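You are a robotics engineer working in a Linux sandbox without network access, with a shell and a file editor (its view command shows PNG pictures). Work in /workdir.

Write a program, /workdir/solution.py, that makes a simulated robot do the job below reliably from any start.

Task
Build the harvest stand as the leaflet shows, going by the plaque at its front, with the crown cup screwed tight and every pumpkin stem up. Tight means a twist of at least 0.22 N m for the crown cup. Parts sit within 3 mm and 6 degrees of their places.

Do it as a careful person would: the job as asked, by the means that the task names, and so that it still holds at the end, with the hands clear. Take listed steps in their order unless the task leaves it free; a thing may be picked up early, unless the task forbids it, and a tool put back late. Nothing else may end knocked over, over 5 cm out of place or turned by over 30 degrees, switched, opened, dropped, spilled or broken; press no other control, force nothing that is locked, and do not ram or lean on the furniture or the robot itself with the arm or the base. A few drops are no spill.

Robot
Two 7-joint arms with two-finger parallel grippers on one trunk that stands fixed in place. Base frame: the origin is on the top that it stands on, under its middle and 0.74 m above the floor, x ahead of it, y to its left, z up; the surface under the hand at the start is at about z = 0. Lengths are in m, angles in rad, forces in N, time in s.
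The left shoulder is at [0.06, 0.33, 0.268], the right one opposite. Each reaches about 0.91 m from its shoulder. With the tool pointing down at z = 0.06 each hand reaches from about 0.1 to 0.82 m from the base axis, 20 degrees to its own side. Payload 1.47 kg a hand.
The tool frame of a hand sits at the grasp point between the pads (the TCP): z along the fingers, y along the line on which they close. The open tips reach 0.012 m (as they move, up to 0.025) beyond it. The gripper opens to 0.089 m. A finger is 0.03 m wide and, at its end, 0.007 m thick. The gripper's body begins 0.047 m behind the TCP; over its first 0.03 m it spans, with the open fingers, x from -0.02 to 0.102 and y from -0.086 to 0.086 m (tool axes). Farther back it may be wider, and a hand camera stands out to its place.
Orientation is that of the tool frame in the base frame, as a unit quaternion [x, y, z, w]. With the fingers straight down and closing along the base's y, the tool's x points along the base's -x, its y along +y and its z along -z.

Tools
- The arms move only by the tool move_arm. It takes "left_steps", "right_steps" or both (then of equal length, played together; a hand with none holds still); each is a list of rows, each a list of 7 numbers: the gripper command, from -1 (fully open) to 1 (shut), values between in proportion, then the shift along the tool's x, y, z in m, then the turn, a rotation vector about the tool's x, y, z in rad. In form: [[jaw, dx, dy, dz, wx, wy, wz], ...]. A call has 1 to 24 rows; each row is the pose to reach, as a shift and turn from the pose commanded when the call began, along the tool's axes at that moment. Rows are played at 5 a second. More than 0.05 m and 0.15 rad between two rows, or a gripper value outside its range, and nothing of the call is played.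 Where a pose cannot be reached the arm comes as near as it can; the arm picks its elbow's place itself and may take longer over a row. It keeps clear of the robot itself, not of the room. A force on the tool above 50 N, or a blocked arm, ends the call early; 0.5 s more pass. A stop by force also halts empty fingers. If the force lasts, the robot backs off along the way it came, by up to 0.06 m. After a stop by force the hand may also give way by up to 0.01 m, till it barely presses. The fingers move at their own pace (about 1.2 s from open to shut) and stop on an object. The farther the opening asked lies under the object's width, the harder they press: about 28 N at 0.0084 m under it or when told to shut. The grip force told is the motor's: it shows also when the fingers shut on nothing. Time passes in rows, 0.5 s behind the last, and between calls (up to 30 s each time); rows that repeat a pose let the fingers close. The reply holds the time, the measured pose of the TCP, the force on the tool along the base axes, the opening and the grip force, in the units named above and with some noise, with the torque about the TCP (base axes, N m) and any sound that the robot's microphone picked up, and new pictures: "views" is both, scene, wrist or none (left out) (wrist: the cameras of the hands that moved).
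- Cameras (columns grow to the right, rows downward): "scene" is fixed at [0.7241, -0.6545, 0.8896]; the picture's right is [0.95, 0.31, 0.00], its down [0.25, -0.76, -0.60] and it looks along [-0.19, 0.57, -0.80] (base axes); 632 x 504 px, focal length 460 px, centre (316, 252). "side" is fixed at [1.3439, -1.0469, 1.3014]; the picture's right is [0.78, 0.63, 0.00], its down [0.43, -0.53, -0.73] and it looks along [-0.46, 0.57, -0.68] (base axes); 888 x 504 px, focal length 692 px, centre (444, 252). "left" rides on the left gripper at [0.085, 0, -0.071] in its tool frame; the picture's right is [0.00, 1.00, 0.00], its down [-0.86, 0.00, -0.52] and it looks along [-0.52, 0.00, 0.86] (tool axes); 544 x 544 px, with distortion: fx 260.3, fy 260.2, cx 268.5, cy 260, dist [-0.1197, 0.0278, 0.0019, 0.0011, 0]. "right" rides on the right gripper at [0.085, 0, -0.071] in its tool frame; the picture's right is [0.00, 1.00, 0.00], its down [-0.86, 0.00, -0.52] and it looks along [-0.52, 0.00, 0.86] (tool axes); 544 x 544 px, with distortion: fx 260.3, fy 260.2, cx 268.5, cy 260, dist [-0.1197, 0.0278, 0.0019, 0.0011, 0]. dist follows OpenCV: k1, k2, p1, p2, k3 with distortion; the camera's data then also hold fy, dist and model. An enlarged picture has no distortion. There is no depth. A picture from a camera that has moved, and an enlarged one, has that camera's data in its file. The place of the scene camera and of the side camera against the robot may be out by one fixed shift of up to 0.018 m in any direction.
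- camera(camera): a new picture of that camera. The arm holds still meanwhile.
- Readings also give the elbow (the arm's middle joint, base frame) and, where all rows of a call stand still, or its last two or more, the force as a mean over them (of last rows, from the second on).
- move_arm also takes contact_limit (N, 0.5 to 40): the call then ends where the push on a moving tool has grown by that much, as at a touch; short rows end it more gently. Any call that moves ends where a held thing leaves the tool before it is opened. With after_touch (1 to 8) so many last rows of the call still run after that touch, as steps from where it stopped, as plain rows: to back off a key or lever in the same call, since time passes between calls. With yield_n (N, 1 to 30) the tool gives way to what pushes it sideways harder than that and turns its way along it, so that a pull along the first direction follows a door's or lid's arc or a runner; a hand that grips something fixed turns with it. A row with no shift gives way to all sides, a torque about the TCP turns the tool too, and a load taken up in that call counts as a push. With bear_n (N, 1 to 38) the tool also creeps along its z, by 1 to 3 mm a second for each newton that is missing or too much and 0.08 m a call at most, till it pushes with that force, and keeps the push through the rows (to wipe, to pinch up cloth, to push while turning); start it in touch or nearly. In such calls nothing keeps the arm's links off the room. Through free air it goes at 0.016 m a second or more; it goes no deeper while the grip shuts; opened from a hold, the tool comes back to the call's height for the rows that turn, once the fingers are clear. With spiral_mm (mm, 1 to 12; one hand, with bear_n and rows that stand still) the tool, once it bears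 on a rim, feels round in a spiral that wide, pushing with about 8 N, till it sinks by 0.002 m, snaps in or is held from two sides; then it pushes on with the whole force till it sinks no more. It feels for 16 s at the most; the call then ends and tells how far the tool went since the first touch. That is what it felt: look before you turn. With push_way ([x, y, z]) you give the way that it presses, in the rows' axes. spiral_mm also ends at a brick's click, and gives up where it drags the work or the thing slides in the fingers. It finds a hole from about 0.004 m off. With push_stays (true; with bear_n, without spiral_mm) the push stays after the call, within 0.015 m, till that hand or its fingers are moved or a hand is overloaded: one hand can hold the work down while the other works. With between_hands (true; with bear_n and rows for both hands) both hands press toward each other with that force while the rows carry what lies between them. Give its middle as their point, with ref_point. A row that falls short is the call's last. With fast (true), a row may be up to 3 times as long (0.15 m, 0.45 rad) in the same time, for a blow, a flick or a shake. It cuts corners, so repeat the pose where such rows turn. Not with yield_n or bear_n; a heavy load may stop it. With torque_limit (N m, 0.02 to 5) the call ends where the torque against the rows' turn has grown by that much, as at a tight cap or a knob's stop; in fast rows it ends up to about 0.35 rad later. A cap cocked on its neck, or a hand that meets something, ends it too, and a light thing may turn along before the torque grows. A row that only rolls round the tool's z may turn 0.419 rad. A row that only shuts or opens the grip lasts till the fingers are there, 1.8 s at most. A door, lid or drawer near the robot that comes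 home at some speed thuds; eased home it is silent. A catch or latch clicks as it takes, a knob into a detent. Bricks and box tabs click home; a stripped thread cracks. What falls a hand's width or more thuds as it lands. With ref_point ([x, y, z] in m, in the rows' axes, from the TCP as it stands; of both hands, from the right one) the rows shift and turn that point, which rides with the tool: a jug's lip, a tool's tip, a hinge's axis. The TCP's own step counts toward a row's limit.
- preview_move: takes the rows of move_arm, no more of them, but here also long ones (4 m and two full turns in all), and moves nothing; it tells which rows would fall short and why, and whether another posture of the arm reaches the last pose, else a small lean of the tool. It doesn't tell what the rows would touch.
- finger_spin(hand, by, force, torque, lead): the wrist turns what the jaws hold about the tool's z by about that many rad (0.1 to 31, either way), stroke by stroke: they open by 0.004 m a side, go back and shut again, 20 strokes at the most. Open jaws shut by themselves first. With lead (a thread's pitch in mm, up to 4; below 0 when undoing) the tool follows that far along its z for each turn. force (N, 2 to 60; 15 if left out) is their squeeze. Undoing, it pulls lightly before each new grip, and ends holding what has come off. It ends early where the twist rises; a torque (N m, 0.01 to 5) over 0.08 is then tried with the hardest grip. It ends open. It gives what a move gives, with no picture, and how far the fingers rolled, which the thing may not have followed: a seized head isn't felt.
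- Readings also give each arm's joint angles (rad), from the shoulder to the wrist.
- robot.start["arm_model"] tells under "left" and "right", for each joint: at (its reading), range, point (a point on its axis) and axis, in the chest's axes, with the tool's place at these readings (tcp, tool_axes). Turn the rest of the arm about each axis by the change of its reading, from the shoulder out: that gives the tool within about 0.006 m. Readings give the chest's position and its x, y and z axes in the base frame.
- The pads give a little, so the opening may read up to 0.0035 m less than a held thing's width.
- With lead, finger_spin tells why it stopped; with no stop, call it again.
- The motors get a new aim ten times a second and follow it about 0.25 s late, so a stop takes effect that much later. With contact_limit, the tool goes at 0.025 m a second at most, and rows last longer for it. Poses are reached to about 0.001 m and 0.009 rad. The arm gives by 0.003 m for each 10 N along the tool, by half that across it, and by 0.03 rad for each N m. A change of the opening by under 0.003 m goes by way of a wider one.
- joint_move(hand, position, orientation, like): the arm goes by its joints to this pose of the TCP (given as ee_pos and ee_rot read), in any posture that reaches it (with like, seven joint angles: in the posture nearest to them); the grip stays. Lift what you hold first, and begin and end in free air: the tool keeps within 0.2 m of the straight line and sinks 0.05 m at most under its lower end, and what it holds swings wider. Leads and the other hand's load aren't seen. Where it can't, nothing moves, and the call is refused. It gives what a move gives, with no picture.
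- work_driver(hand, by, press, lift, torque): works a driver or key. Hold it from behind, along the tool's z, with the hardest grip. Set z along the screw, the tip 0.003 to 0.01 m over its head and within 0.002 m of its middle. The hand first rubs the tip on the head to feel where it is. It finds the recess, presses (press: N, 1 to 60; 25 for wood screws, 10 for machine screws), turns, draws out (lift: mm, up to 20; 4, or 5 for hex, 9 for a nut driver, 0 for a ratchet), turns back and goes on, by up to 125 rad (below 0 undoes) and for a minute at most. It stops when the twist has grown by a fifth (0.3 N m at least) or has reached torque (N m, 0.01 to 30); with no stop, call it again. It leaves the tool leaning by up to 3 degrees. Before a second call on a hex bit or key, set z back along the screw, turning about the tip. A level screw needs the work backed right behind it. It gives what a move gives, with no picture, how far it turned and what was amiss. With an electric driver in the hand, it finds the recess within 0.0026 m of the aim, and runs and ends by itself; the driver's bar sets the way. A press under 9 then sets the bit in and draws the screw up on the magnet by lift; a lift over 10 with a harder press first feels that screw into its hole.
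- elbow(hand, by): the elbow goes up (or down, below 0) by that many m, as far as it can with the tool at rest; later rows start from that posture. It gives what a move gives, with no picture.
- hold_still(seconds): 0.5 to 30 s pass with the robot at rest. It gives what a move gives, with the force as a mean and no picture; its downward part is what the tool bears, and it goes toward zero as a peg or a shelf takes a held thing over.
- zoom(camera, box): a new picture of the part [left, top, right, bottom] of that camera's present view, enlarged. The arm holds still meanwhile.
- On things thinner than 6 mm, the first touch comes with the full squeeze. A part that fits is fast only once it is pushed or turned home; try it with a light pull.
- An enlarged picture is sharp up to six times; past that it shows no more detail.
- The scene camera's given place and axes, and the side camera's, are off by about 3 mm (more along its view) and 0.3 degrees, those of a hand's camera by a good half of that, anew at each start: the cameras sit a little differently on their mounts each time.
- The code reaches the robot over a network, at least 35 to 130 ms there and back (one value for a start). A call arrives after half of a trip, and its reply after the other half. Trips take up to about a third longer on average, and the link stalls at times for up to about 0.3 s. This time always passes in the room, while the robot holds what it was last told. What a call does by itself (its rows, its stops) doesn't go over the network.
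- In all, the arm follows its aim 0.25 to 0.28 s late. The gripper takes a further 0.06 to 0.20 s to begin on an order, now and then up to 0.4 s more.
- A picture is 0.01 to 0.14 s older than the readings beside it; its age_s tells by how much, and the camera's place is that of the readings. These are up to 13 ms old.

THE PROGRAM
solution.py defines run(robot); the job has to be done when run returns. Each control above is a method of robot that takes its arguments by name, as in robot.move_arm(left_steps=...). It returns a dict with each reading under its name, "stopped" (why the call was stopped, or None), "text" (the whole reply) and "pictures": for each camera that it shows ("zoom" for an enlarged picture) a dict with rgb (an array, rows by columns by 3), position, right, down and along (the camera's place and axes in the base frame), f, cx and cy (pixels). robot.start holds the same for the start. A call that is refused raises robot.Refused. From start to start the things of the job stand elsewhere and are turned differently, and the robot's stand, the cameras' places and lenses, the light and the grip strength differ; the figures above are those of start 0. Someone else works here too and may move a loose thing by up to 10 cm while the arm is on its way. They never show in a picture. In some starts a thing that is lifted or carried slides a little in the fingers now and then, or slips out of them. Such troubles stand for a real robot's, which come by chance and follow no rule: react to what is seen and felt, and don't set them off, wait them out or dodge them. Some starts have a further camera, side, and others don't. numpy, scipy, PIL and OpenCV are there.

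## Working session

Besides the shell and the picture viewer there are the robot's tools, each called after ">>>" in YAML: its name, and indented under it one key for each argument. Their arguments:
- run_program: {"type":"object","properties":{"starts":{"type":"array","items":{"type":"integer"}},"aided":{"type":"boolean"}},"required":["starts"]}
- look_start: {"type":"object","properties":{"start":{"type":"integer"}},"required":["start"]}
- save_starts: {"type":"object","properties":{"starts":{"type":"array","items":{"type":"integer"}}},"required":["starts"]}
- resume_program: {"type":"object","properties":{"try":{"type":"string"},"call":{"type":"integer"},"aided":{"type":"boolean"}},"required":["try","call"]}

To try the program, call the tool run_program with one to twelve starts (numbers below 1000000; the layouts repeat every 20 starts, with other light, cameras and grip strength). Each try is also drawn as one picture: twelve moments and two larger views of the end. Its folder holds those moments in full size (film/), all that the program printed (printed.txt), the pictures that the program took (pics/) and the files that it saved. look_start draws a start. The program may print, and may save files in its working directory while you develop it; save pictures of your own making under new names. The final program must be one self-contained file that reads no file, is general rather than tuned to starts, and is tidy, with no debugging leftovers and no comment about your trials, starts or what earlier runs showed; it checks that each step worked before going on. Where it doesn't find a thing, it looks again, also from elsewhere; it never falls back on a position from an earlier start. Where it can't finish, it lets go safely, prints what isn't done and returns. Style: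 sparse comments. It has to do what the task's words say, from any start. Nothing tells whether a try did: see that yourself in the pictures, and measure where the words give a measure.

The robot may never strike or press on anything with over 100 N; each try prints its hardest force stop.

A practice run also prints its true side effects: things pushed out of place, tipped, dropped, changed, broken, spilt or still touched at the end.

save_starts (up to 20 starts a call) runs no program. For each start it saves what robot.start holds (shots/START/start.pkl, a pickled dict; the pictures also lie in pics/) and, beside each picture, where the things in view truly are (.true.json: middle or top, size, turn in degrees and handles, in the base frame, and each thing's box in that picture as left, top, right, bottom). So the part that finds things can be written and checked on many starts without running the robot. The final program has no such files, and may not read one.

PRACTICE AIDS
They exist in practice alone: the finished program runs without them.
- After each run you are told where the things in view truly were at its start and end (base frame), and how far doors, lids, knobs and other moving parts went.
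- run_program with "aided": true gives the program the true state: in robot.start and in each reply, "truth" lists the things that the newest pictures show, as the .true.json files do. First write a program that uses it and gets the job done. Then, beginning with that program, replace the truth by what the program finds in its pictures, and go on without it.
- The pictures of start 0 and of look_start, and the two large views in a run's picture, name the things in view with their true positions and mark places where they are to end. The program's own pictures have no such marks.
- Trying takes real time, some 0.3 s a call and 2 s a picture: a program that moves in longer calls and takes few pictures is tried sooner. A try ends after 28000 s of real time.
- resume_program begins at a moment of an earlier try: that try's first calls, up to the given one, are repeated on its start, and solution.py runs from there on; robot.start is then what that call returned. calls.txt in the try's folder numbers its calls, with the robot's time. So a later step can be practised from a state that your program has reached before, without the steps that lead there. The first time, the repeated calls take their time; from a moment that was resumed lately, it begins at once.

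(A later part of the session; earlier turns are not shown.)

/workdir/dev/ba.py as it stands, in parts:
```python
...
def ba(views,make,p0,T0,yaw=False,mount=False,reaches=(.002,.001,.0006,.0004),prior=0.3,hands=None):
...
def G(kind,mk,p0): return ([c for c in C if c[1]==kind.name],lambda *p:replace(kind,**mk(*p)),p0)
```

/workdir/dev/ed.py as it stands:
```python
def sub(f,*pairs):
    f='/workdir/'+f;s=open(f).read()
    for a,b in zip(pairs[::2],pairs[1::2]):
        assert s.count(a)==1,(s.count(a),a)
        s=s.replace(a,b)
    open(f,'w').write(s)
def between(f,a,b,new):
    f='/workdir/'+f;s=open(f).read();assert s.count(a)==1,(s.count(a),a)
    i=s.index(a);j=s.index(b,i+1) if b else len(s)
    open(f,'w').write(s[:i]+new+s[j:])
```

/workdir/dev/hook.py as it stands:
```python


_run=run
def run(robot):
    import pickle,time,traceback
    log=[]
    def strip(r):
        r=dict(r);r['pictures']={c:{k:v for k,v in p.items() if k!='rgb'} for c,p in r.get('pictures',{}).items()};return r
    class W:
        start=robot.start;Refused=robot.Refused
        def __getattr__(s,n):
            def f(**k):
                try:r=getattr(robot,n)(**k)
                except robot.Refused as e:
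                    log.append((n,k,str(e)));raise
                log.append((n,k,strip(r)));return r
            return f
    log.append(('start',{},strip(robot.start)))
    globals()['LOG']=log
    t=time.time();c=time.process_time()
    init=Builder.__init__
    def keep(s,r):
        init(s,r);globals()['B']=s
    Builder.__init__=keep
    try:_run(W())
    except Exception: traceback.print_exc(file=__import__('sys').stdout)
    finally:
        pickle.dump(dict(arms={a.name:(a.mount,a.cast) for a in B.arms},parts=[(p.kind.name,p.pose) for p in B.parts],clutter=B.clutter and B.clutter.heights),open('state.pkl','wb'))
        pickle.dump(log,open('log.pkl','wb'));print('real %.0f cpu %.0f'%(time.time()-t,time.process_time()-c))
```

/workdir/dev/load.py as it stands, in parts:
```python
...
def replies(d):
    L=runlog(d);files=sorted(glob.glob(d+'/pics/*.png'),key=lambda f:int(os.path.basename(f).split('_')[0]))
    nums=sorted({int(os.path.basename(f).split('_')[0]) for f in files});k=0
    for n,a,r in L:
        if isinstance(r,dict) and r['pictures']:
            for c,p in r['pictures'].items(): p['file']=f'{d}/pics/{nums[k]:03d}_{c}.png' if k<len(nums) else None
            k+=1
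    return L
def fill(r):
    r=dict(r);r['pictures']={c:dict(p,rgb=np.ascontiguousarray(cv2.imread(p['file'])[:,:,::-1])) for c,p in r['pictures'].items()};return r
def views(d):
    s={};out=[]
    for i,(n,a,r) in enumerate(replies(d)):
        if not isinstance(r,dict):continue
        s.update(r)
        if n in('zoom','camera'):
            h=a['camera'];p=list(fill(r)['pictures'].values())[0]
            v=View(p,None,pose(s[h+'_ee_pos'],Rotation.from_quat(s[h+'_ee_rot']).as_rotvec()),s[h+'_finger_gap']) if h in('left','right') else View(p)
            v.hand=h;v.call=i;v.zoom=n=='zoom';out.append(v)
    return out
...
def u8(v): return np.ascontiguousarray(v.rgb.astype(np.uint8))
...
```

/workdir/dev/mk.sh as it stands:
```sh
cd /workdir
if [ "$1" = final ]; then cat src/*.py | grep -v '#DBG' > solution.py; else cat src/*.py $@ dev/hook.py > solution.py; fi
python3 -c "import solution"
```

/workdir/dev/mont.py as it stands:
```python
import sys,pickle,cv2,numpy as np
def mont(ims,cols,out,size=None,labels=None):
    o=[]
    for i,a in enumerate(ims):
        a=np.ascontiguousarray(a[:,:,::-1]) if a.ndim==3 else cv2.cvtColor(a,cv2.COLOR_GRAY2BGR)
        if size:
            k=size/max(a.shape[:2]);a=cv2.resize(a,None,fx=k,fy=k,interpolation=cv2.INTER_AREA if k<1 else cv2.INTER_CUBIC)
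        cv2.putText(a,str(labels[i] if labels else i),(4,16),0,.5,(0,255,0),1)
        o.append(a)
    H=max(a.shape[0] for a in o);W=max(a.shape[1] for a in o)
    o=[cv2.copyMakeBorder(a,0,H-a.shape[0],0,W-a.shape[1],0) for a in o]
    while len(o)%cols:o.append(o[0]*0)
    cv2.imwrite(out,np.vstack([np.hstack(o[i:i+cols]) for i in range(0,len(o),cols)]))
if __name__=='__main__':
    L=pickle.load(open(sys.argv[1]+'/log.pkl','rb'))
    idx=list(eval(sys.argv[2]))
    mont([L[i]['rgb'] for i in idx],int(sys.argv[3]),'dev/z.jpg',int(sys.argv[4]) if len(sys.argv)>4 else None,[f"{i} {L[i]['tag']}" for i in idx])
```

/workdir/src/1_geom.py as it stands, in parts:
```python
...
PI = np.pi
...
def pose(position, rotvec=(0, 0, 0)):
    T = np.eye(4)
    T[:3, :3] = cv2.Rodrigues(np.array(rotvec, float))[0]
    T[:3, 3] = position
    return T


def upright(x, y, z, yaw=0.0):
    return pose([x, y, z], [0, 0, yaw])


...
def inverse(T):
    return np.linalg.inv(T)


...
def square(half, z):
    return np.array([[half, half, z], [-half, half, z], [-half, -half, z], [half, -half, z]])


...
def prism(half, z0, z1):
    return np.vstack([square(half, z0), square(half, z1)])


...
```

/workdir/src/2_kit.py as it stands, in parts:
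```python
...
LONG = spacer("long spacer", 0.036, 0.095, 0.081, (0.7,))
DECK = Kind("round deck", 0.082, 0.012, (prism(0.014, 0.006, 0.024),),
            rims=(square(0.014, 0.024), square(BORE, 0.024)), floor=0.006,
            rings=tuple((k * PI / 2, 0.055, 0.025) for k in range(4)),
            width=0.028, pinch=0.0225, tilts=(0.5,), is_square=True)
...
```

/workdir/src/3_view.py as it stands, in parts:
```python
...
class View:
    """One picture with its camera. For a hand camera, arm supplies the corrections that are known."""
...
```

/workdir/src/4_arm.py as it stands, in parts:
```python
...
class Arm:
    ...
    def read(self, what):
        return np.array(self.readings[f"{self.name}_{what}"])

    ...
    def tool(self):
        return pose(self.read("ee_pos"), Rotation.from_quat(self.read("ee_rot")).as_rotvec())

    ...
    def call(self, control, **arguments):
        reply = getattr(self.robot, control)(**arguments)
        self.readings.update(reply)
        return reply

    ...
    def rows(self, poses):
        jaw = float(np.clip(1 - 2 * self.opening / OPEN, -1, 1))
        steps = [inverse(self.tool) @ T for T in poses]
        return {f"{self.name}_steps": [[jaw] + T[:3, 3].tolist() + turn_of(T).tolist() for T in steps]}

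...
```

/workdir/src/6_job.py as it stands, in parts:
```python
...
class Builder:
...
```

>>> run_program:
  starts: [0,2,3]
  aided: true

```text
start 0: the program ran to its end; ended at 397 s after 268 calls; force stops 0; side effects: harvest long is still touched; harvest leaflet is still touched; picture: runs/009_start0/film.png
truly, at the start (base frame, m): stand base middle [0.475, -0.045, 0.103], turned 90.0 degrees; thumb pot middle [0.586, -0.462, 0.031], turned 94.0 degrees; thyme plug middle [0.497, -0.467, 0.049], turned 94.0 degrees; baby pumpkin middle [0.397, -0.474, 0.029], turned 94.0 degrees; thumb pot middle [0.58, -0.367, 0.031], turned 94.0 degrees; thyme plug middle [0.491, -0.372, 0.049], turned 94.0 degrees; baby pumpkin middle [0.391, -0.379, 0.029], turned 134.0 degrees; thumb pot middle [0.574, -0.272, 0.031], turned 94.0 degrees; thyme plug middle [0.485, -0.277, 0.049], turned 94.0 degrees; baby pumpkin middle [0.385, -0.284, 0.029], turned 174.0 degrees; long spacer middle [0.347, 0.382, 0.056], turned 90.0 degrees; short spacer middle [0.417, 0.382, 0.033], turned 90.0 degrees; round deck middle [0.404, 0.242, 0.02], turned 90.0 degrees; candle cup middle [0.522, 0.157, 0.019], turned 90.0 degrees; beeswax candle middle [0.522, 0.305, 0.031], turned 90.0 degrees; candle cup middle [0.522, 0.232, 0.019], turned 90.0 degrees
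truly, at the end (base frame, m): stand base middle [0.475, -0.045, 0.103], turned 90.0 degrees; thumb pot middle [0.518, -0.119, 0.047], turned 83.0 degrees; thyme plug middle [0.519, -0.119, 0.07], turned 92.0 degrees; baby pumpkin middle [0.433, -0.119, 0.045], turned 70.0 degrees; thumb pot middle [0.39, -0.045, 0.047], turned 153.0 degrees; thyme plug middle [0.39, -0.045, 0.07], turned 158.0 degrees; baby pumpkin middle [0.433, 0.031, 0.045], turned -136.0 degrees; thumb pot middle [0.518, 0.028, 0.047], turned 83.0 degrees; thyme plug middle [0.52, 0.027, 0.07], turned 65.0 degrees; baby pumpkin middle [0.561, -0.046, 0.045], turned -123.0 degrees; long spacer middle [0.476, -0.045, 0.183], turned -180.0 degrees; short spacer middle [0.417, 0.382, 0.033], turned 90.0 degrees; round deck middle [0.404, 0.242, 0.02], turned 90.0 degrees; candle cup middle [0.522, 0.157, 0.019], turned 90.0 degrees; beeswax candle middle [0.522, 0.305, 0.031], turned 90.0 degrees; candle cup middle [0.522, 0.232, 0.019], turned 90.0 degrees
-0.67, -0.13] 0.0 0.59 50.6
188    held [-0.8, -0.05, -0.83] -0.0 0.6 50.6
195    down None [-0.68, -0.22, -1.02] [-0.3, -0.2, -0.9]
198    check [1.62, -1.06] -0.0 0.46 free [0.99, -0.92, -1.05]
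198 white pumpkin right 1.35 tilt -0.26 [30.0, 119.82]
202   pick [390.86, -378.64, 8.0] 0.76 0.59 free z 6.94
204    gap 50.7 28.2 [0.94, 0.04, 0.16] [0.5, -0.2, 0.9]
206    held [-1.2, -0.09, -1.16] 0.0 0.68 50.7
208    support [0.68, -0.01] 0.13 0.93 101
209    held [0.48, 0.07, 0.49] 0.0 0.71 50.7
211    held [0.01, -0.06, -0.04] 0.0 0.72 50.7
218    down None [-0.09, 1.15, -0.7] [-0.7, -1.6, 2.3]
221    check [-0.35, 2.06] -0.0 0.61 free [-0.05, 1.39, -1.15]
221 white pumpkin right 1.75 tilt 0.0 [-20.0, -50.05]
226   pick [397.01, -474.06, 8.0] 0.75 0.58 free z 8.46
228    gap 51.3 27.9 [-0.11, 0.62, -0.6] [-0.1, 0.5, 0.7]
230    held [-1.76, 0.66, -3.08] 0.0 0.61 51.3
232    support [0.11, -0.17] 0.06 0.84 228
233    held [1.16, -0.32, 2.44] 0.0 0.63 50.5
235    held [0.31, -0.06, 0.22] -0.0 0.65 50.5
242    down None [0.05, 0.43, -0.72] [0.3, -0.2, -1.1]
245    check [0.33, -0.45] 0.0 0.61 free [0.43, -0.59, 0.34]
245 long spacer left 3.42 tilt 0.7 [-90.52, 0.01]
253   pick [346.43, 381.09, 8.0] 0.98 0.94 free z 5.4
255    gap 35.9 28.0 [0.44, 0.14, 0.6] [0.3, -0.5, -0.6]
257    held [0.26, -0.12, -2.01] -0.36 0.98 35.9
259    support [0.44, -0.19] -0.01 0.81 31
260    held [-0.19, 0.4, -0.06] 0.12 0.96 35.9
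263    held [0.03, 0.11, 0.54] -0.03 0.93 35.9
268    down stopped in row 5 (left hand): the force on the tool changed by as much as was asked; the commanded pose now lies on the row's line, as far along as the tool got [0.11, 1.28, 109.94] [-1.8, 0.8, -1.2]
Traceback (most recent call last):
  File "solution.py", line 1079, in run
    try:_run(W())
        ~~~~^^^^^
  File "solution.py", line 1054, in run
    Builder(robot).build()
    ~~~~~~~~~~~~~~~~~~~~^^
  File "solution.py", line 1042, in build
    on_post(LONG, BASE_TOP)
    ~~~~~~~^^^^^^^^^^^^^^^^
  File "solution.py", line 1030, in on_post
    return self.install(kind, self.base, z * UP, (STUD_TOP if kind is CROWN else POST_TOP) - z)
           ~~~~~~~~~~~~^^^^^^^^^^^^^^^^^^^^^^^^^^^^^^^^^^^^^^^^^^^^^^^^^^^^^^^^^^^^^^^^^^^^^^^^
  File "solution.py", line 1022, in install
    self.place(arm, support, seat, place_yaw, entry)
    ~~~~~~~~~~^^^^^^^^^^^^^^^^^^^^^^^^^^^^^^^^^^^^^^
  File "solution.py", line 1005, in place
    raise Trouble("not seated")
<run_path>.Trouble: not seated
real 357 cpu 17

start 2: the program ran to its end; ended at 368 s after 261 calls; force stops 0; side effects: harvest long is still touched; picture: runs/009_start2/film.png
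truly, at the start (base frame, m): stand base middle [0.487, -0.04, 0.103], turned 90.0 degrees; thumb pot middle [0.594, -0.448, 0.031], turned 95.0 degrees; thyme plug middle [0.505, -0.456, 0.049], turned 95.0 degrees; baby pumpkin middle [0.405, -0.465, 0.029], turned 95.0 degrees; thumb pot middle [0.585, -0.354, 0.031], turned 95.0 degrees; thyme plug middle [0.496, -0.361, 0.049], turned 95.0 degrees; baby pumpkin middle [0.396, -0.371, 0.029], turned 135.0 degrees; thumb pot middle [0.577, -0.259, 0.031], turned 95.0 degrees; thyme plug middle [0.488, -0.267, 0.049], turned 95.0 degrees; baby pumpkin middle [0.388, -0.276, 0.029], turned 175.0 degrees; long spacer middle [0.346, 0.364, 0.056], turned 90.0 degrees; short spacer middle [0.416, 0.364, 0.033], turned 90.0 degrees; round deck middle [0.403, 0.224, 0.02], turned 90.0 degrees; candle cup middle [0.521, 0.139, 0.019], turned 90.0 degrees; beeswax candle middle [0.521, 0.287, 0.031], turned 90.0 degrees; candle cup middle [0.521, 0.214, 0.019], turned 90.0 degrees
truly, at the end (base frame, m): stand base middle [0.487, -0.04, 0.103], turned 90.0 degrees; thumb pot middle [0.53, -0.114, 0.047], turned 86.0 degrees; thyme plug middle [0.531, -0.114, 0.07], turned 91.0 degrees; baby pumpkin middle [0.444, -0.115, 0.045], turned -5.0 degrees; thumb pot middle [0.403, -0.041, 0.047], turned 155.0 degrees; thyme plug middle [0.404, -0.039, 0.07], turned 166.0 degrees; baby pumpkin middle [0.442, 0.037, 0.045], turned -146.0 degrees; thumb pot middle [0.53, 0.034, 0.047], turned 89.0 degrees; thyme plug middle [0.532, 0.034, 0.07], turned 74.0 degrees; baby pumpkin middle [0.574, -0.042, 0.045], turned 133.0 degrees; long spacer middle [0.488, -0.041, 0.237], turned 180.0 degrees; short spacer middle [0.416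, 0.364, 0.033], turned 90.0 degrees; round deck middle [0.403, 0.224, 0.02], turned 90.0 degrees; candle cup middle [0.521, 0.139, 0.019], turned 90.0 degrees; beeswax candle middle [0.521, 0.287, 0.031], turned 90.0 degrees; candle cup middle [0.521, 0.214, 0.019], turned 90.0 degrees
free [4.38, -1.73, 1.47]
193 white pumpkin right 1.55 tilt -0.26 [40.0, 119.99]
197   pick [396.66, -370.32, 8.0] 0.67 0.59 free z 6.44
199    gap 49.5 28.0 [-0.04, -0.05, -0.72] [-0.5, 0.2, 0.3]
201    held [-1.93, -0.24, -1.08] -0.0 0.72 49.5
203    support [-0.29, -0.85] -0.04 0.95 101
204    held [1.37, -0.26, -2.09] 0.0 0.76 49.5
206    held [-0.19, -0.03, -0.09] 0.0 0.77 49.5
212    down None [0.59, 0.62, -0.76] [0.5, -0.5, 0.2]
215    check [-3.25, 4.71] -0.0 0.6 free [-3.07, 4.99, -0.27]
215 white pumpkin right 1.73 tilt -0.26 [-20.0, -120.05]
220   pick [404.99, -465.25, 8.0] 0.7 0.58 free z 7.61
222    gap 50.7 28.2 [-0.03, 0.01, -1.03] [-0.1, 0.1, 0.6]
224    held [-2.07, 0.55, -1.92] -0.0 0.64 50.7
226    support [0.84, 0.4] -0.01 0.96 101
227    held [0.97, -0.31, 1.15] 0.0 0.62 50.7
229    held [-0.18, -0.05, -0.2] 0.0 0.63 50.7
233    down stopped in row 4 (right hand): the force on the tool changed by as much as was asked; the commanded pose now lies on the row's line, as far along as the tool got [-0.19, 0.14, -0.96] [-0.3, -0.3, -0.3]
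236    check [-0.6, -0.84] -0.0 0.67 free [-0.58, -0.78, -0.28]
236 long spacer left 3.41 tilt 0.7 [-90.26, -0.06]
244   pick [346.47, 362.87, 8.0] 0.77 0.76 free z 5.21
246    gap 35.9 27.9 [-1.6, 1.07, -0.59] [0.3, -0.2, 0.8]
248    held [0.98, -0.14, -2.4] -1.21 0.99 35.9
250    support [1.41, 0.37] 0.02 1.0 21
251    held [-2.55, 0.35, -1.05] 1.63 0.92 35.9
254    held [-0.11, 0.02, 0.04] 0.05 0.9 35.9
261    down stopped in row 2 (left hand): the force on the tool changed by as much as was asked; the commanded pose now lies on the row's line, as far along as the tool got [0.58, 0.41, 162.12] [-0.4, 0.5, 0.2]
Traceback (most recent call last):
  File "solution.py", line 1079, in run
    try:_run(W())
        ~~~~^^^^^
  File "solution.py", line 1054, in run
    Builder(robot).build()
    ~~~~~~~~~~~~~~~~~~~~^^
  File "solution.py", line 1042, in build
    on_post(LONG, BASE_TOP)
    ~~~~~~~^^^^^^^^^^^^^^^^
  File "solution.py", line 1030, in on_post
    return self.install(kind, self.base, z * UP, (STUD_TOP if kind is CROWN else POST_TOP) - z)
           ~~~~~~~~~~~~^^^^^^^^^^^^^^^^^^^^^^^^^^^^^^^^^^^^^^^^^^^^^^^^^^^^^^^^^^^^^^^^^^^^^^^^
  File "solution.py", line 1022, in install
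    self.place(arm, support, seat, place_yaw, entry)
    ~~~~~~~~~~^^^^^^^^^^^^^^^^^^^^^^^^^^^^^^^^^^^^^^
  File "solution.py", line 1005, in place
    raise Trouble("not seated")
<run_path>.Trouble: not seated
real 323 cpu 17

start 3: the program ran to its end; ended at 440 s after 300 calls; force stops 0; side effects: harvest deck is still touched; picture: runs/009_start3/film.png
truly, at the start (base frame, m): stand base middle [0.507, -0.046, 0.103], turned 89.0 degrees; thumb pot middle [0.604, -0.439, 0.031], turned 93.0 degrees; thyme plug middle [0.515, -0.444, 0.049], turned 93.0 degrees; baby pumpkin middle [0.414, -0.45, 0.029], turned 93.0 degrees; thumb pot middle [0.599, -0.345, 0.031], turned 93.0 degrees; thyme plug middle [0.509, -0.349, 0.049], turned 93.0 degrees; baby pumpkin middle [0.409, -0.355, 0.029], turned 133.0 degrees; thumb pot middle [0.593, -0.25, 0.031], turned 93.0 degrees; thyme plug middle [0.504, -0.254, 0.049], turned 93.0 degrees; baby pumpkin middle [0.404, -0.26, 0.029], turned 173.0 degrees; long spacer middle [0.354, 0.368, 0.056], turned 90.0 degrees; short spacer middle [0.424, 0.367, 0.033], turned 90.0 degrees; round deck middle [0.411, 0.227, 0.02], turned 90.0 degrees; candle cup middle [0.528, 0.142, 0.019], turned 90.0 degrees; beeswax candle middle [0.529, 0.29, 0.031], turned 90.0 degrees; candle cup middle [0.529, 0.217, 0.019], turned 90.0 degrees
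truly, at the end (base frame, m): stand base middle [0.507, -0.046, 0.103], turned 89.0 degrees; thumb pot middle [0.547, -0.12, 0.047], turned 83.0 degrees; thyme plug middle [0.549, -0.118, 0.07], turned 83.0 degrees; baby pumpkin middle [0.463, -0.119, 0.045], turned -8.0 degrees; thumb pot middle [0.421, -0.044, 0.047], turned 152.0 degrees; thyme plug middle [0.421, -0.043, 0.07], turned 172.0 degrees; baby pumpkin middle [0.464, 0.029, 0.045], turned -140.0 degrees; thumb pot middle [0.551, 0.026, 0.047], turned 82.0 degrees; thyme plug middle [0.551, 0.025, 0.07], turned 72.0 degrees; baby pumpkin middle [0.591, -0.046, 0.045], turned -158.0 degrees; long spacer middle [0.507, -0.046, 0.072], turned 180.0 degrees; short spacer middle [0.424, 0.367, 0.033], turned 90.0 degrees; round deck middle [0.508, -0.047, 0.202], turned 179.0 degrees; candle cup middle [0.528, 0.142, 0.019], turned 90.0 degrees; beeswax candle middle [0.529, 0.29, 0.031], turned 90.0 degrees; candle cup middle [0.529, 0.217, 0.019], turned 90.0 degrees
 -0.03, 0.37] 0.0 0.69 50.7
231    held [-1.07, -0.46, -0.75] 0.0 0.53 50.7
235    down None [-0.04, 0.12, -1.02] [-0.8, 0.1, -0.1]
238    check [-1.63, 1.39] -0.0 0.62 free [-1.18, 0.55, -1.71]
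238 white pumpkin right 1.6 tilt -0.26 [-20.0, -121.05]
243   pick [414.53, -449.58, 8.0] 0.74 0.58 free z 7.48
245    gap 51.1 20.6 [0.52, -0.14, -0.24] [-0.2, 0.2, 0.7]
247    held [-2.19, 0.44, -2.05] -0.0 0.67 51.1
249    support [-0.16, 0.83] 0.23 0.92 98
250    held [0.86, -0.41, 0.98] -0.0 0.59 51.1
252    held [0.29, 0.07, 0.09] -0.0 0.72 51.1
253    down None [0.42, 0.58, -0.98] [-0.5, 0.0, -0.2]
256    check [0.03, -0.31] 0.0 0.67 free [0.0, -0.35, 0.08]
256 long spacer left 3.42 tilt 0.7 [-90.76, -0.82]
264   pick [354.61, 367.43, 8.0] 0.92 0.85 free z 5.32
266    gap 35.8 20.8 [0.51, 2.08, 0.14] [-0.3, -0.5, 0.4]
268    held [-0.61, -0.51, -1.22] -0.05 0.85 35.8
270    support [1.04, -0.33] -0.02 0.97 29
271    held [-0.13, 0.61, -0.01] 0.05 0.8 35.8
274    held [-0.04, -0.29, 0.18] 0.01 0.83 35.8
278    down None [-0.83, -0.8, -0.75] [-1.3, -1.5, -1.3]
281    check [-0.74, 0.37] 0.42 0.99 free [-0.73, 0.39, -1.24]
281 round deck left 3.39 tilt 0.5 [-90.29, -0.83]
286   pick [410.99, 227.42, 8.0] 0.88 0.71 free z 7.29
288    gap 27.9 20.9 [0.38, -0.79, -0.55] [-0.3, 0.4, -1.2]
290    held [-0.52, -0.06, 0.12] 0.67 0.66 27.9
292    support [0.0, 0.0] -0.0 0.0 0
293    held [-0.25, -0.11, -0.26] -0.12 0.77 27.9
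296    held [-0.04, -0.04, -0.02] 0.03 0.73 27.9
300    down stopped in row 2 (left hand): the force on the tool changed by as much as was asked; the commanded pose now lies on the row's line, as far along as the tool got [-0.46, -1.4, 70.21] [-0.2, 0.2, -2.1]
Traceback (most recent call last):
  File "solution.py", line 1079, in run
    try:_run(W())
        ~~~~^^^^^
  File "solution.py", line 1054, in run
    Builder(robot).build()
    ~~~~~~~~~~~~~~~~~~~~^^
  File "solution.py", line 1043, in build
    deck = on_post(DECK, BASE_TOP + LONG.height)
  File "solution.py", line 1030, in on_post
    return self.install(kind, self.base, z * UP, (STUD_TOP if kind is CROWN else POST_TOP) - z)
           ~~~~~~~~~~~~^^^^^^^^^^^^^^^^^^^^^^^^^^^^^^^^^^^^^^^^^^^^^^^^^^^^^^^^^^^^^^^^^^^^^^^^
  File "solution.py", line 1022, in install
    self.place(arm, support, seat, place_yaw, entry)
    ~~~~~~~~~~^^^^^^^^^^^^^^^^^^^^^^^^^^^^^^^^^^^^^^
  File "solution.py", line 1005, in place
    raise Trouble("not seated")
<run_path>.Trouble: not seated
real 379 cpu 18
```

```bash
cd /workdir/dev && python3 - <<'E'
from ed import *
between('dev/load.py','def views(d):','NAMES=','''class Run:
    def __init__(s,d):
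        d=glob.glob(f'/workdir/runs/{d}')[0];s.L=replies(d);s.state=pickle.load(open(d+'/state.pkl','rb'));st=fill(s.L[0][2]);s.rd=dict(st)
        s.arms={h:Arm(type('R',(),{'start':st}),s.rd,h) for h in('left','right')}
        for h,a in s.arms.items():a.mount,a.cast=s.state['arms'][h]
    def view(s,i):
        for n,a,r in s.L[:i]:
            if isinstance(r,dict):s.rd.update(r)
        n,a,r=s.L[i];return View(list(fill(r)['pictures'].values())[0],s.arms.get(a['camera']))
    def pics(s,a,b): return [i for i in range(a,min(b+1,len(s.L))) if s.L[i][0] in('zoom','camera')]
    def show(s,idx,cols=4,size=400): mont([u8(s.view(i)) for i in idx],cols,'/workdir/dev/z.jpg',size,idx)
''')
E
grep -v "held\|gap" ../runs/009_start2/printed.txt | head -44 | cut -c1-150; grep -h "calib\|missing" ../runs/009_start[03]/printed.txt
cat > a.py <<'E'
from load import *
R=Run('009_start2');R.show(R.pics(196,215)+R.pics(243,254)[1:],4,400)
E
python3 a.py
```

```text
19 calib left 0.97 [0.82, 0.59, 0.64] [488.23, -40.47, 0.0] 0.47 [-0.38, 2.37, -0.36] [0.22, -1.18, -2.4]
49 calib right 0.96 [0.85, 0.66, 0.61] [487.56, -40.6, 0.0] 0.09 [-0.41, -1.58, 1.98] [1.27, -0.98, 0.44]
63 missing []
63 thumb pot right 0.59 tilt 0.0 [30.0, 20.09]
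67   pick [577.01, -258.95, 8.0] 0.96 0.95 free z 7.92
73    support [-0.37, 0.07] 0.04 0.94 305
77    down None [-0.32, -0.05, 0.08] [-0.8, 0.3, 2.2]
80    check [-0.19, 0.4] -0.0 0.93 free [-0.11, 0.42, 0.15]
80 thumb pot right 0.56 tilt 0.0 [-20.0, 40.13]
84   pick [585.53, -353.96, 8.0] 0.95 0.94 free z 7.5
90    support [0.05, -0.4] -0.02 0.86 600
94    down None [0.34, 0.3, -0.07] [-0.4, 0.4, -0.3]
97    check [0.5, 0.42] -0.0 0.93 free [0.49, 0.41, -0.03]
97 thumb pot right 0.63 tilt 0.0 [-10.0, -19.89]
102   pick [594.0, -448.35, 8.0] 0.96 0.95 free z 8.06
108    support [0.25, 0.63] -0.09 0.92 196
118    down None [-0.32, -0.42, 0.01] [-0.3, -0.1, 0.8]
121    check [-0.05, -0.66] -0.0 0.92 free [-0.1, -0.64, -0.1]
121 thyme plug right 0.52 tilt 0.0 [40.0, 20.02]
125   pick [489.91, -264.83, 8.0] 0.81 0.49 free z 4.22
131    support [-0.28, -0.02] 0.0 0.86 136
136    down None [-0.98, 0.09, -0.95] [-2.8, -0.2, 2.0]
139    check [2.11, 0.37] 0.0 0.83 free [5.08, 1.79, 11.07]
139 thyme plug right 0.48 tilt 0.0 [-30.0, 40.02]
143   pick [498.59, -363.29, 8.0] 0.82 0.5 free z 9.93
149    support [-0.29, -0.76] 0.0 0.9 157
154    down None [-0.06, -0.05, 4.96] [-0.2, -0.4, -0.8]
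157    check [1.1, 2.49] 0.0 0.52 free [3.27, 3.62, 8.1]
157 thyme plug right 0.55 tilt 0.0 [-20.0, -19.98]
161   pick [504.73, -456.6, 8.0] 0.84 0.68 free z 8.26
167    support [-0.11, 0.24] -0.0 0.87 158
171    down None [0.04, -0.25, 5.99] [0.2, -0.4, -1.1]
174    check [0.31, -0.17] -0.0 0.74 free [2.79, -0.93, 8.74]
174 white pumpkin right 1.28 tilt -0.26 [40.0, 0.02]
178   pick [387.71, -275.6, 8.0] 0.63 0.55 free z 7.46
184    support [-0.24, 0.06] -0.03 0.73 99
190    down None [0.32, -1.41, -1.03] [0.3, -0.1, -1.7]
193    check [2.53, -1.53] 0.0 0.55 free [4.38, -1.73, 1.47]
193 white pumpkin right 1.55 tilt -0.26 [40.0, 119.99]
197   pick [396.66, -370.32, 8.0] 0.67 0.59 free z 6.44
203    support [-0.29, -0.85] -0.04 0.95 101
212    down None [0.59, 0.62, -0.76] [0.5, -0.5, 0.2]
215    check [-3.25, 4.71] -0.0 0.6 free [-3.07, 4.99, -0.27]
215 white pumpkin right 1.73 tilt -0.26 [-20.0, -120.05]
19 calib left 0.85 [0.81, 0.6, 0.62] [475.17, -45.14, 0.0] 0.04 [-0.12, 0.1, -2.17] [-2.95, 0.26, -0.23]
49 calib right 0.92 [0.83, 0.66, 0.61] [475.27, -45.23, 0.0] -0.02 [0.39, -1.42, 4.17] [-0.44, 0.45, 1.74]
64 missing []
19 calib left 0.95 [0.59, 0.6, 0.83] [506.95, -46.23, 0.0] -1.13 [-1.1, -1.21, 1.36] [0.45, 1.56, 3.39]
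59 calib right 0.92 [0.65, 0.62, 0.84] [506.91, -46.35, 0.0] -0.89 [-0.84, -0.21, 3.73] [1.99, 0.67, 1.09]
73 missing ['short spacer']
```

View /workdir/dev/z.jpg

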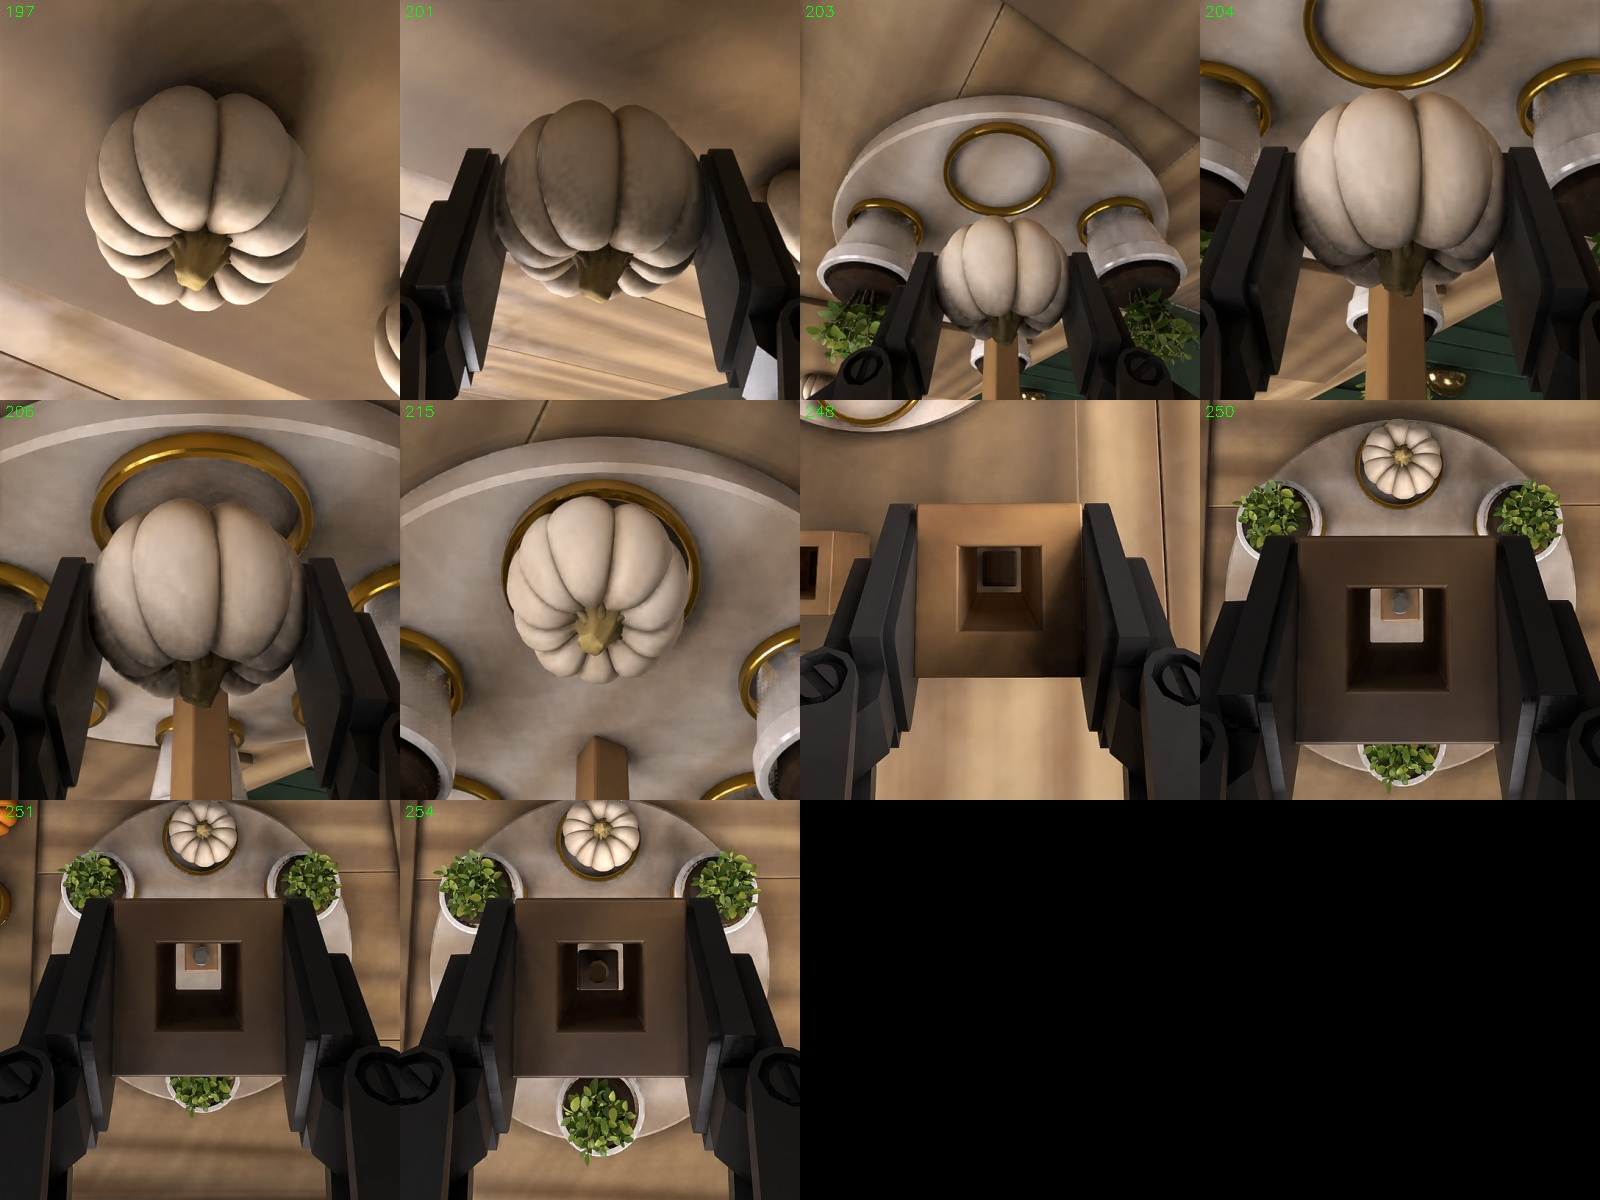

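```bash
cd /workdir/dev && cat > a.py <<'E'
from ba import *
def lifted(R,i,g):
    v=R.view(i);h=R.L[i][1]['camera'];r=R.L[g][2];G=pose(r[h+'_ee_pos'],Rotation.from_quat(r[h+'_ee_rot']).as_rotvec())
    v.nominal=G@inverse(v.tool)@v.nominal;v.tool=G;return v
ims=[]
for run,p,T in(('009_start0',253,upright(.3464,.381,.008,-.005)),('009_start2',244,upright(.3465,.3629,.008)),('009_start3',264,upright(.3546,.3674,.008,-.01))):
    R=Run(run)
    for vs in ([R.view(p-2),R.view(p)],[lifted(R,p+4,p+2)]):
        mk=lambda a,b,c:replace(LONG,is_square=False,solids=(prism(a,0,.095),),rims=(square(b,.095),)+(square(c,0),)*(len(vs)==1))
        K,T2=ba(vs,mk,[17.8,8.9,8.9],T,True,reaches=(.002,.001,.0005,.0005));ims+=pics(vs[-1:],K,T2)
vs=[R.view(284),R.view(286)]
mk=lambda a,b,c,d,e:replace(DECK,solids=(prism(a,.006,.024),),rims=(square(b,.024),square(a,.024)),floor=e,rings=tuple((k*PI/2,c,d) for k in range(4)))
K,T2=ba(vs,mk,[14,8.9,55,25,6],upright(.411,.2274,.008),True,reaches=(.002,.001,.0005,.0005));ims+=pics(vs[-1:],K,T2)
ims.append(u8(R.view(296)))
mont(ims,4,'z.jpg',500)
E
python3 a.py
```

```text
[17.72  8.74  8.9 ] [346.44 381.18   8.  ] 0.08 med 0.5
[17.65  8.72  8.41] [346.31 381.07   8.  ] 0.19 med 0.46
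[17.7   8.79  8.9 ] [346.57 363.     8.  ] 0.05 med 0.73
[17.56  8.7   8.74] [345.34 364.32   8.  ] 0.4 med 0.55
[17.73  8.76  8.9 ] [354.47 367.45   8.  ] -0.32 med 0.56
[17.84  8.7   8.83] [354.43 367.97   8.  ] -0.16 med 0.2
[13.7   8.66 54.47 24.67  7.98] [410.96 227.22   8.  ] -0.28 med 0.61
```

View /workdir/dev/z.jpg

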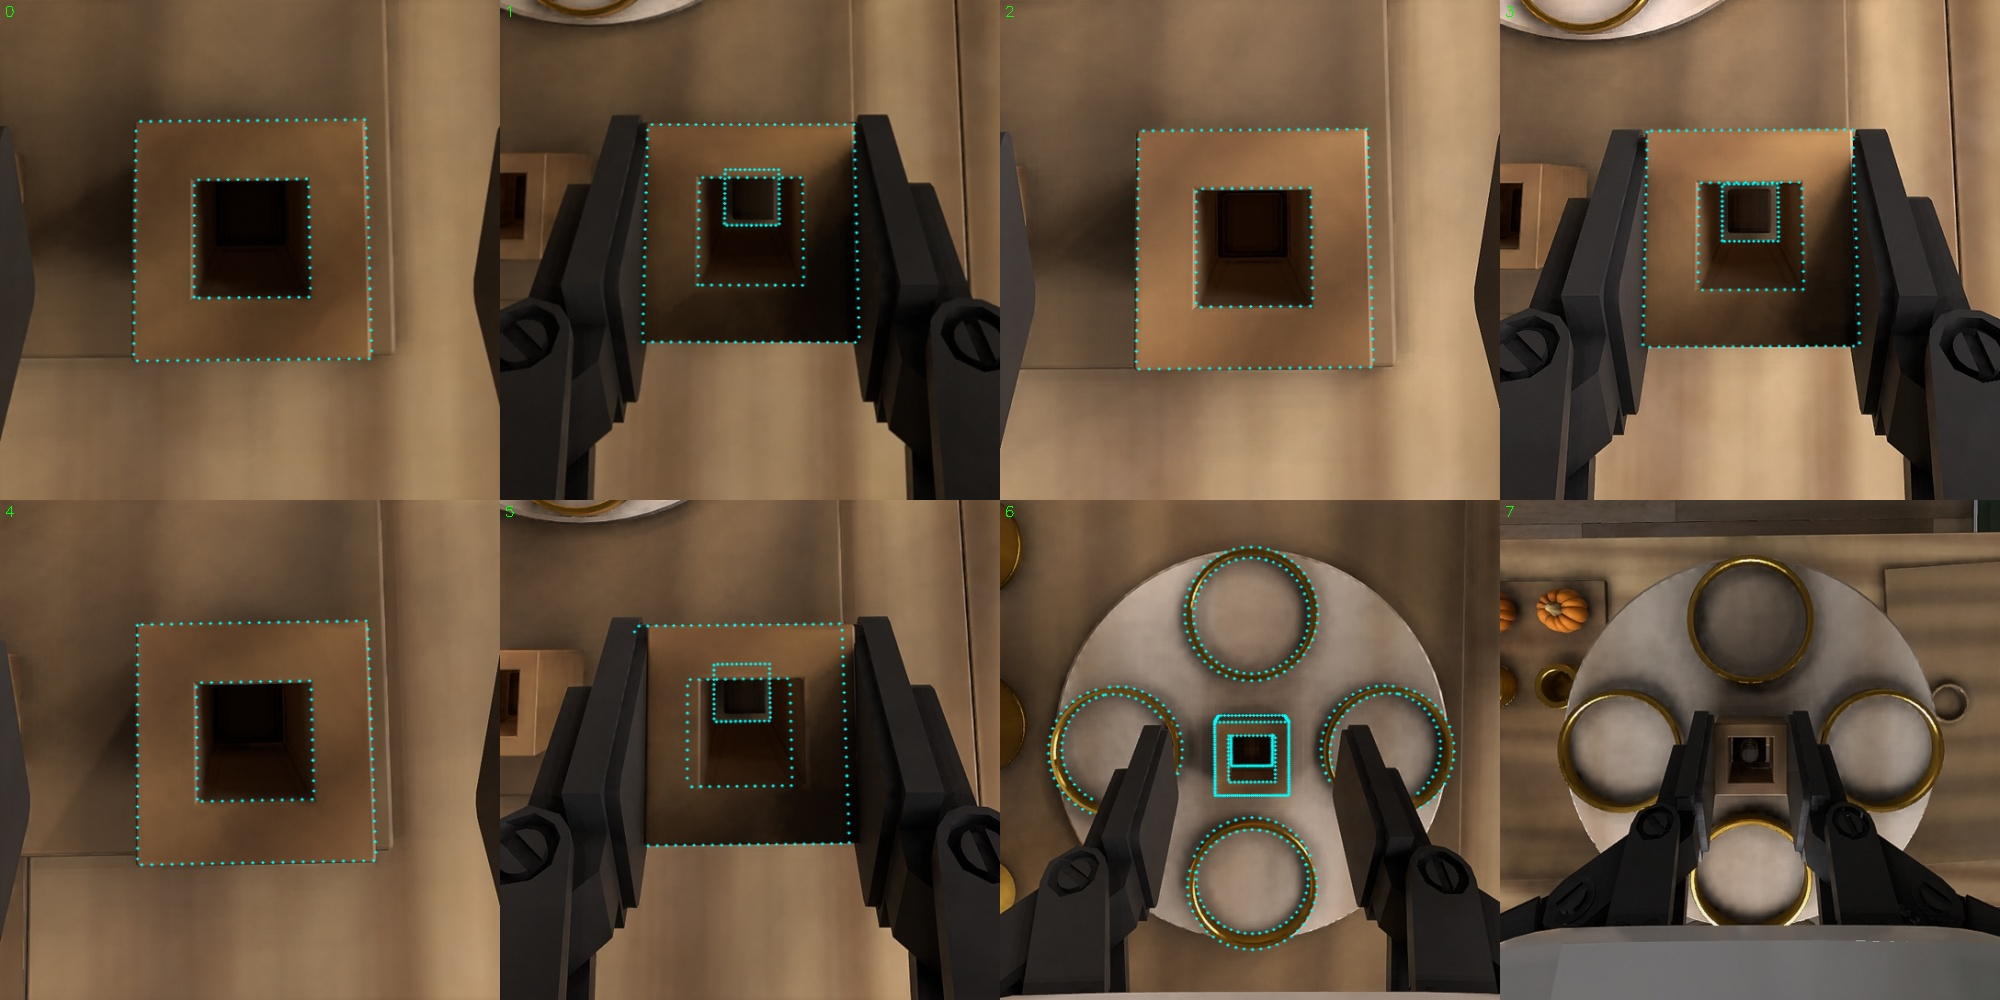

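```bash
cd /workdir/dev && cat > job2.py <<'E'

def run(robot):
    b=Builder(robot);arm=b.arms[0];arm.opening=arm.gap-0.014
    T0=arm.tool
    for k in range(3):
        t=arm.readings['time_s']
        r=arm.call('move_arm',**arm.rows([arm.tool]*3),bear_n=8,spiral_mm=3,push_way=(-arm.tool[2,:3]).tolist())
        print(r['stopped'],r['text'].split('time_s')[0],r['text'].split('chest axes')[1][50:],(arm.tool-T0)[:3,3]*1000,arm.read('ft_force'),r['time_s']-t,[k for k in r if k not in robot.start])
        if arm.tool[2,3]<0.16:break
    arm.call('camera',camera='left')
E
python3 - <<'E'
from ed import *
sub('dev/hook.py',"        start=robot.start;","        start=st;","    class W:","""    st=dict(robot.start)
    if 'left' not in st.get('pictures',{}) or 'right' not in st['pictures']:
        st.update(robot.hold_still(seconds=0.5));st['pictures']={c:robot.camera(camera=c)['pictures'][c] for c in('left','right','scene')}
    class W:""")
E
cd .. && sh dev/mk.sh dev/job2.py
```

```text
(no output)
```

>>> resume_program:
  try: "009_start3"
  call: 300
  aided: true

```text
start 3: the program ran to its end; ended at 449 s after 6 calls; force stops 0; side effects: harvest deck is still touched; picture: runs/010_start3/film.png
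truly, at the start (base frame, m): stand base middle [0.507, -0.046, 0.103], turned 89.0 degrees; thumb pot middle [0.604, -0.439, 0.031], turned 93.0 degrees; thyme plug middle [0.515, -0.444, 0.049], turned 93.0 degrees; baby pumpkin middle [0.414, -0.45, 0.029], turned 93.0 degrees; thumb pot middle [0.599, -0.345, 0.031], turned 93.0 degrees; thyme plug middle [0.509, -0.349, 0.049], turned 93.0 degrees; baby pumpkin middle [0.409, -0.355, 0.029], turned 133.0 degrees; thumb pot middle [0.593, -0.25, 0.031], turned 93.0 degrees; thyme plug middle [0.504, -0.254, 0.049], turned 93.0 degrees; baby pumpkin middle [0.404, -0.26, 0.029], turned 173.0 degrees; long spacer middle [0.354, 0.368, 0.056], turned 90.0 degrees; short spacer middle [0.424, 0.367, 0.033], turned 90.0 degrees; round deck middle [0.411, 0.227, 0.02], turned 90.0 degrees; candle cup middle [0.528, 0.142, 0.019], turned 90.0 degrees; beeswax candle middle [0.529, 0.29, 0.031], turned 90.0 degrees; candle cup middle [0.529, 0.217, 0.019], turned 90.0 degrees
truly, at the end (base frame, m): stand base middle [0.507, -0.046, 0.103], turned 89.0 degrees; thumb pot middle [0.547, -0.12, 0.047], turned 83.0 degrees; thyme plug middle [0.549, -0.118, 0.07], turned 83.0 degrees; baby pumpkin middle [0.463, -0.119, 0.045], turned -8.0 degrees; thumb pot middle [0.421, -0.044, 0.047], turned 152.0 degrees; thyme plug middle [0.421, -0.043, 0.07], turned 172.0 degrees; baby pumpkin middle [0.464, 0.029, 0.045], turned -140.0 degrees; thumb pot middle [0.551, 0.026, 0.047], turned 82.0 degrees; thyme plug middle [0.551, 0.025, 0.07], turned 72.0 degrees; baby pumpkin middle [0.591, -0.046, 0.045], turned -158.0 degrees; long spacer middle [0.507, -0.046, 0.072], turned 180.0 degrees; short spacer middle [0.424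, 0.367, 0.033], turned 90.0 degrees; round deck middle [0.507, -0.046, 0.131], turned 179.0 degrees; candle cup middle [0.528, 0.142, 0.019], turned 90.0 degrees; beeswax candle middle [0.529, 0.29, 0.031], turned 90.0 degrees; candle cup middle [0.529, 0.217, 0.019], turned 90.0 degrees
stopped in row 3 (left hand): it sank and bears again, or is held from two sides; the commanded pose is now the measured one  0]]
stopped in row 3 (left hand): it sank and bears again, or is held from two sides; the commanded pose is now the measured one [ -0.9   0.8 -71. ] [-1.9 -0.4 -0.2] 7.2999999999999545 ['the left tool went since the first touch', 'stopped in row 3 (left hand)']
real 9 cpu 0
```

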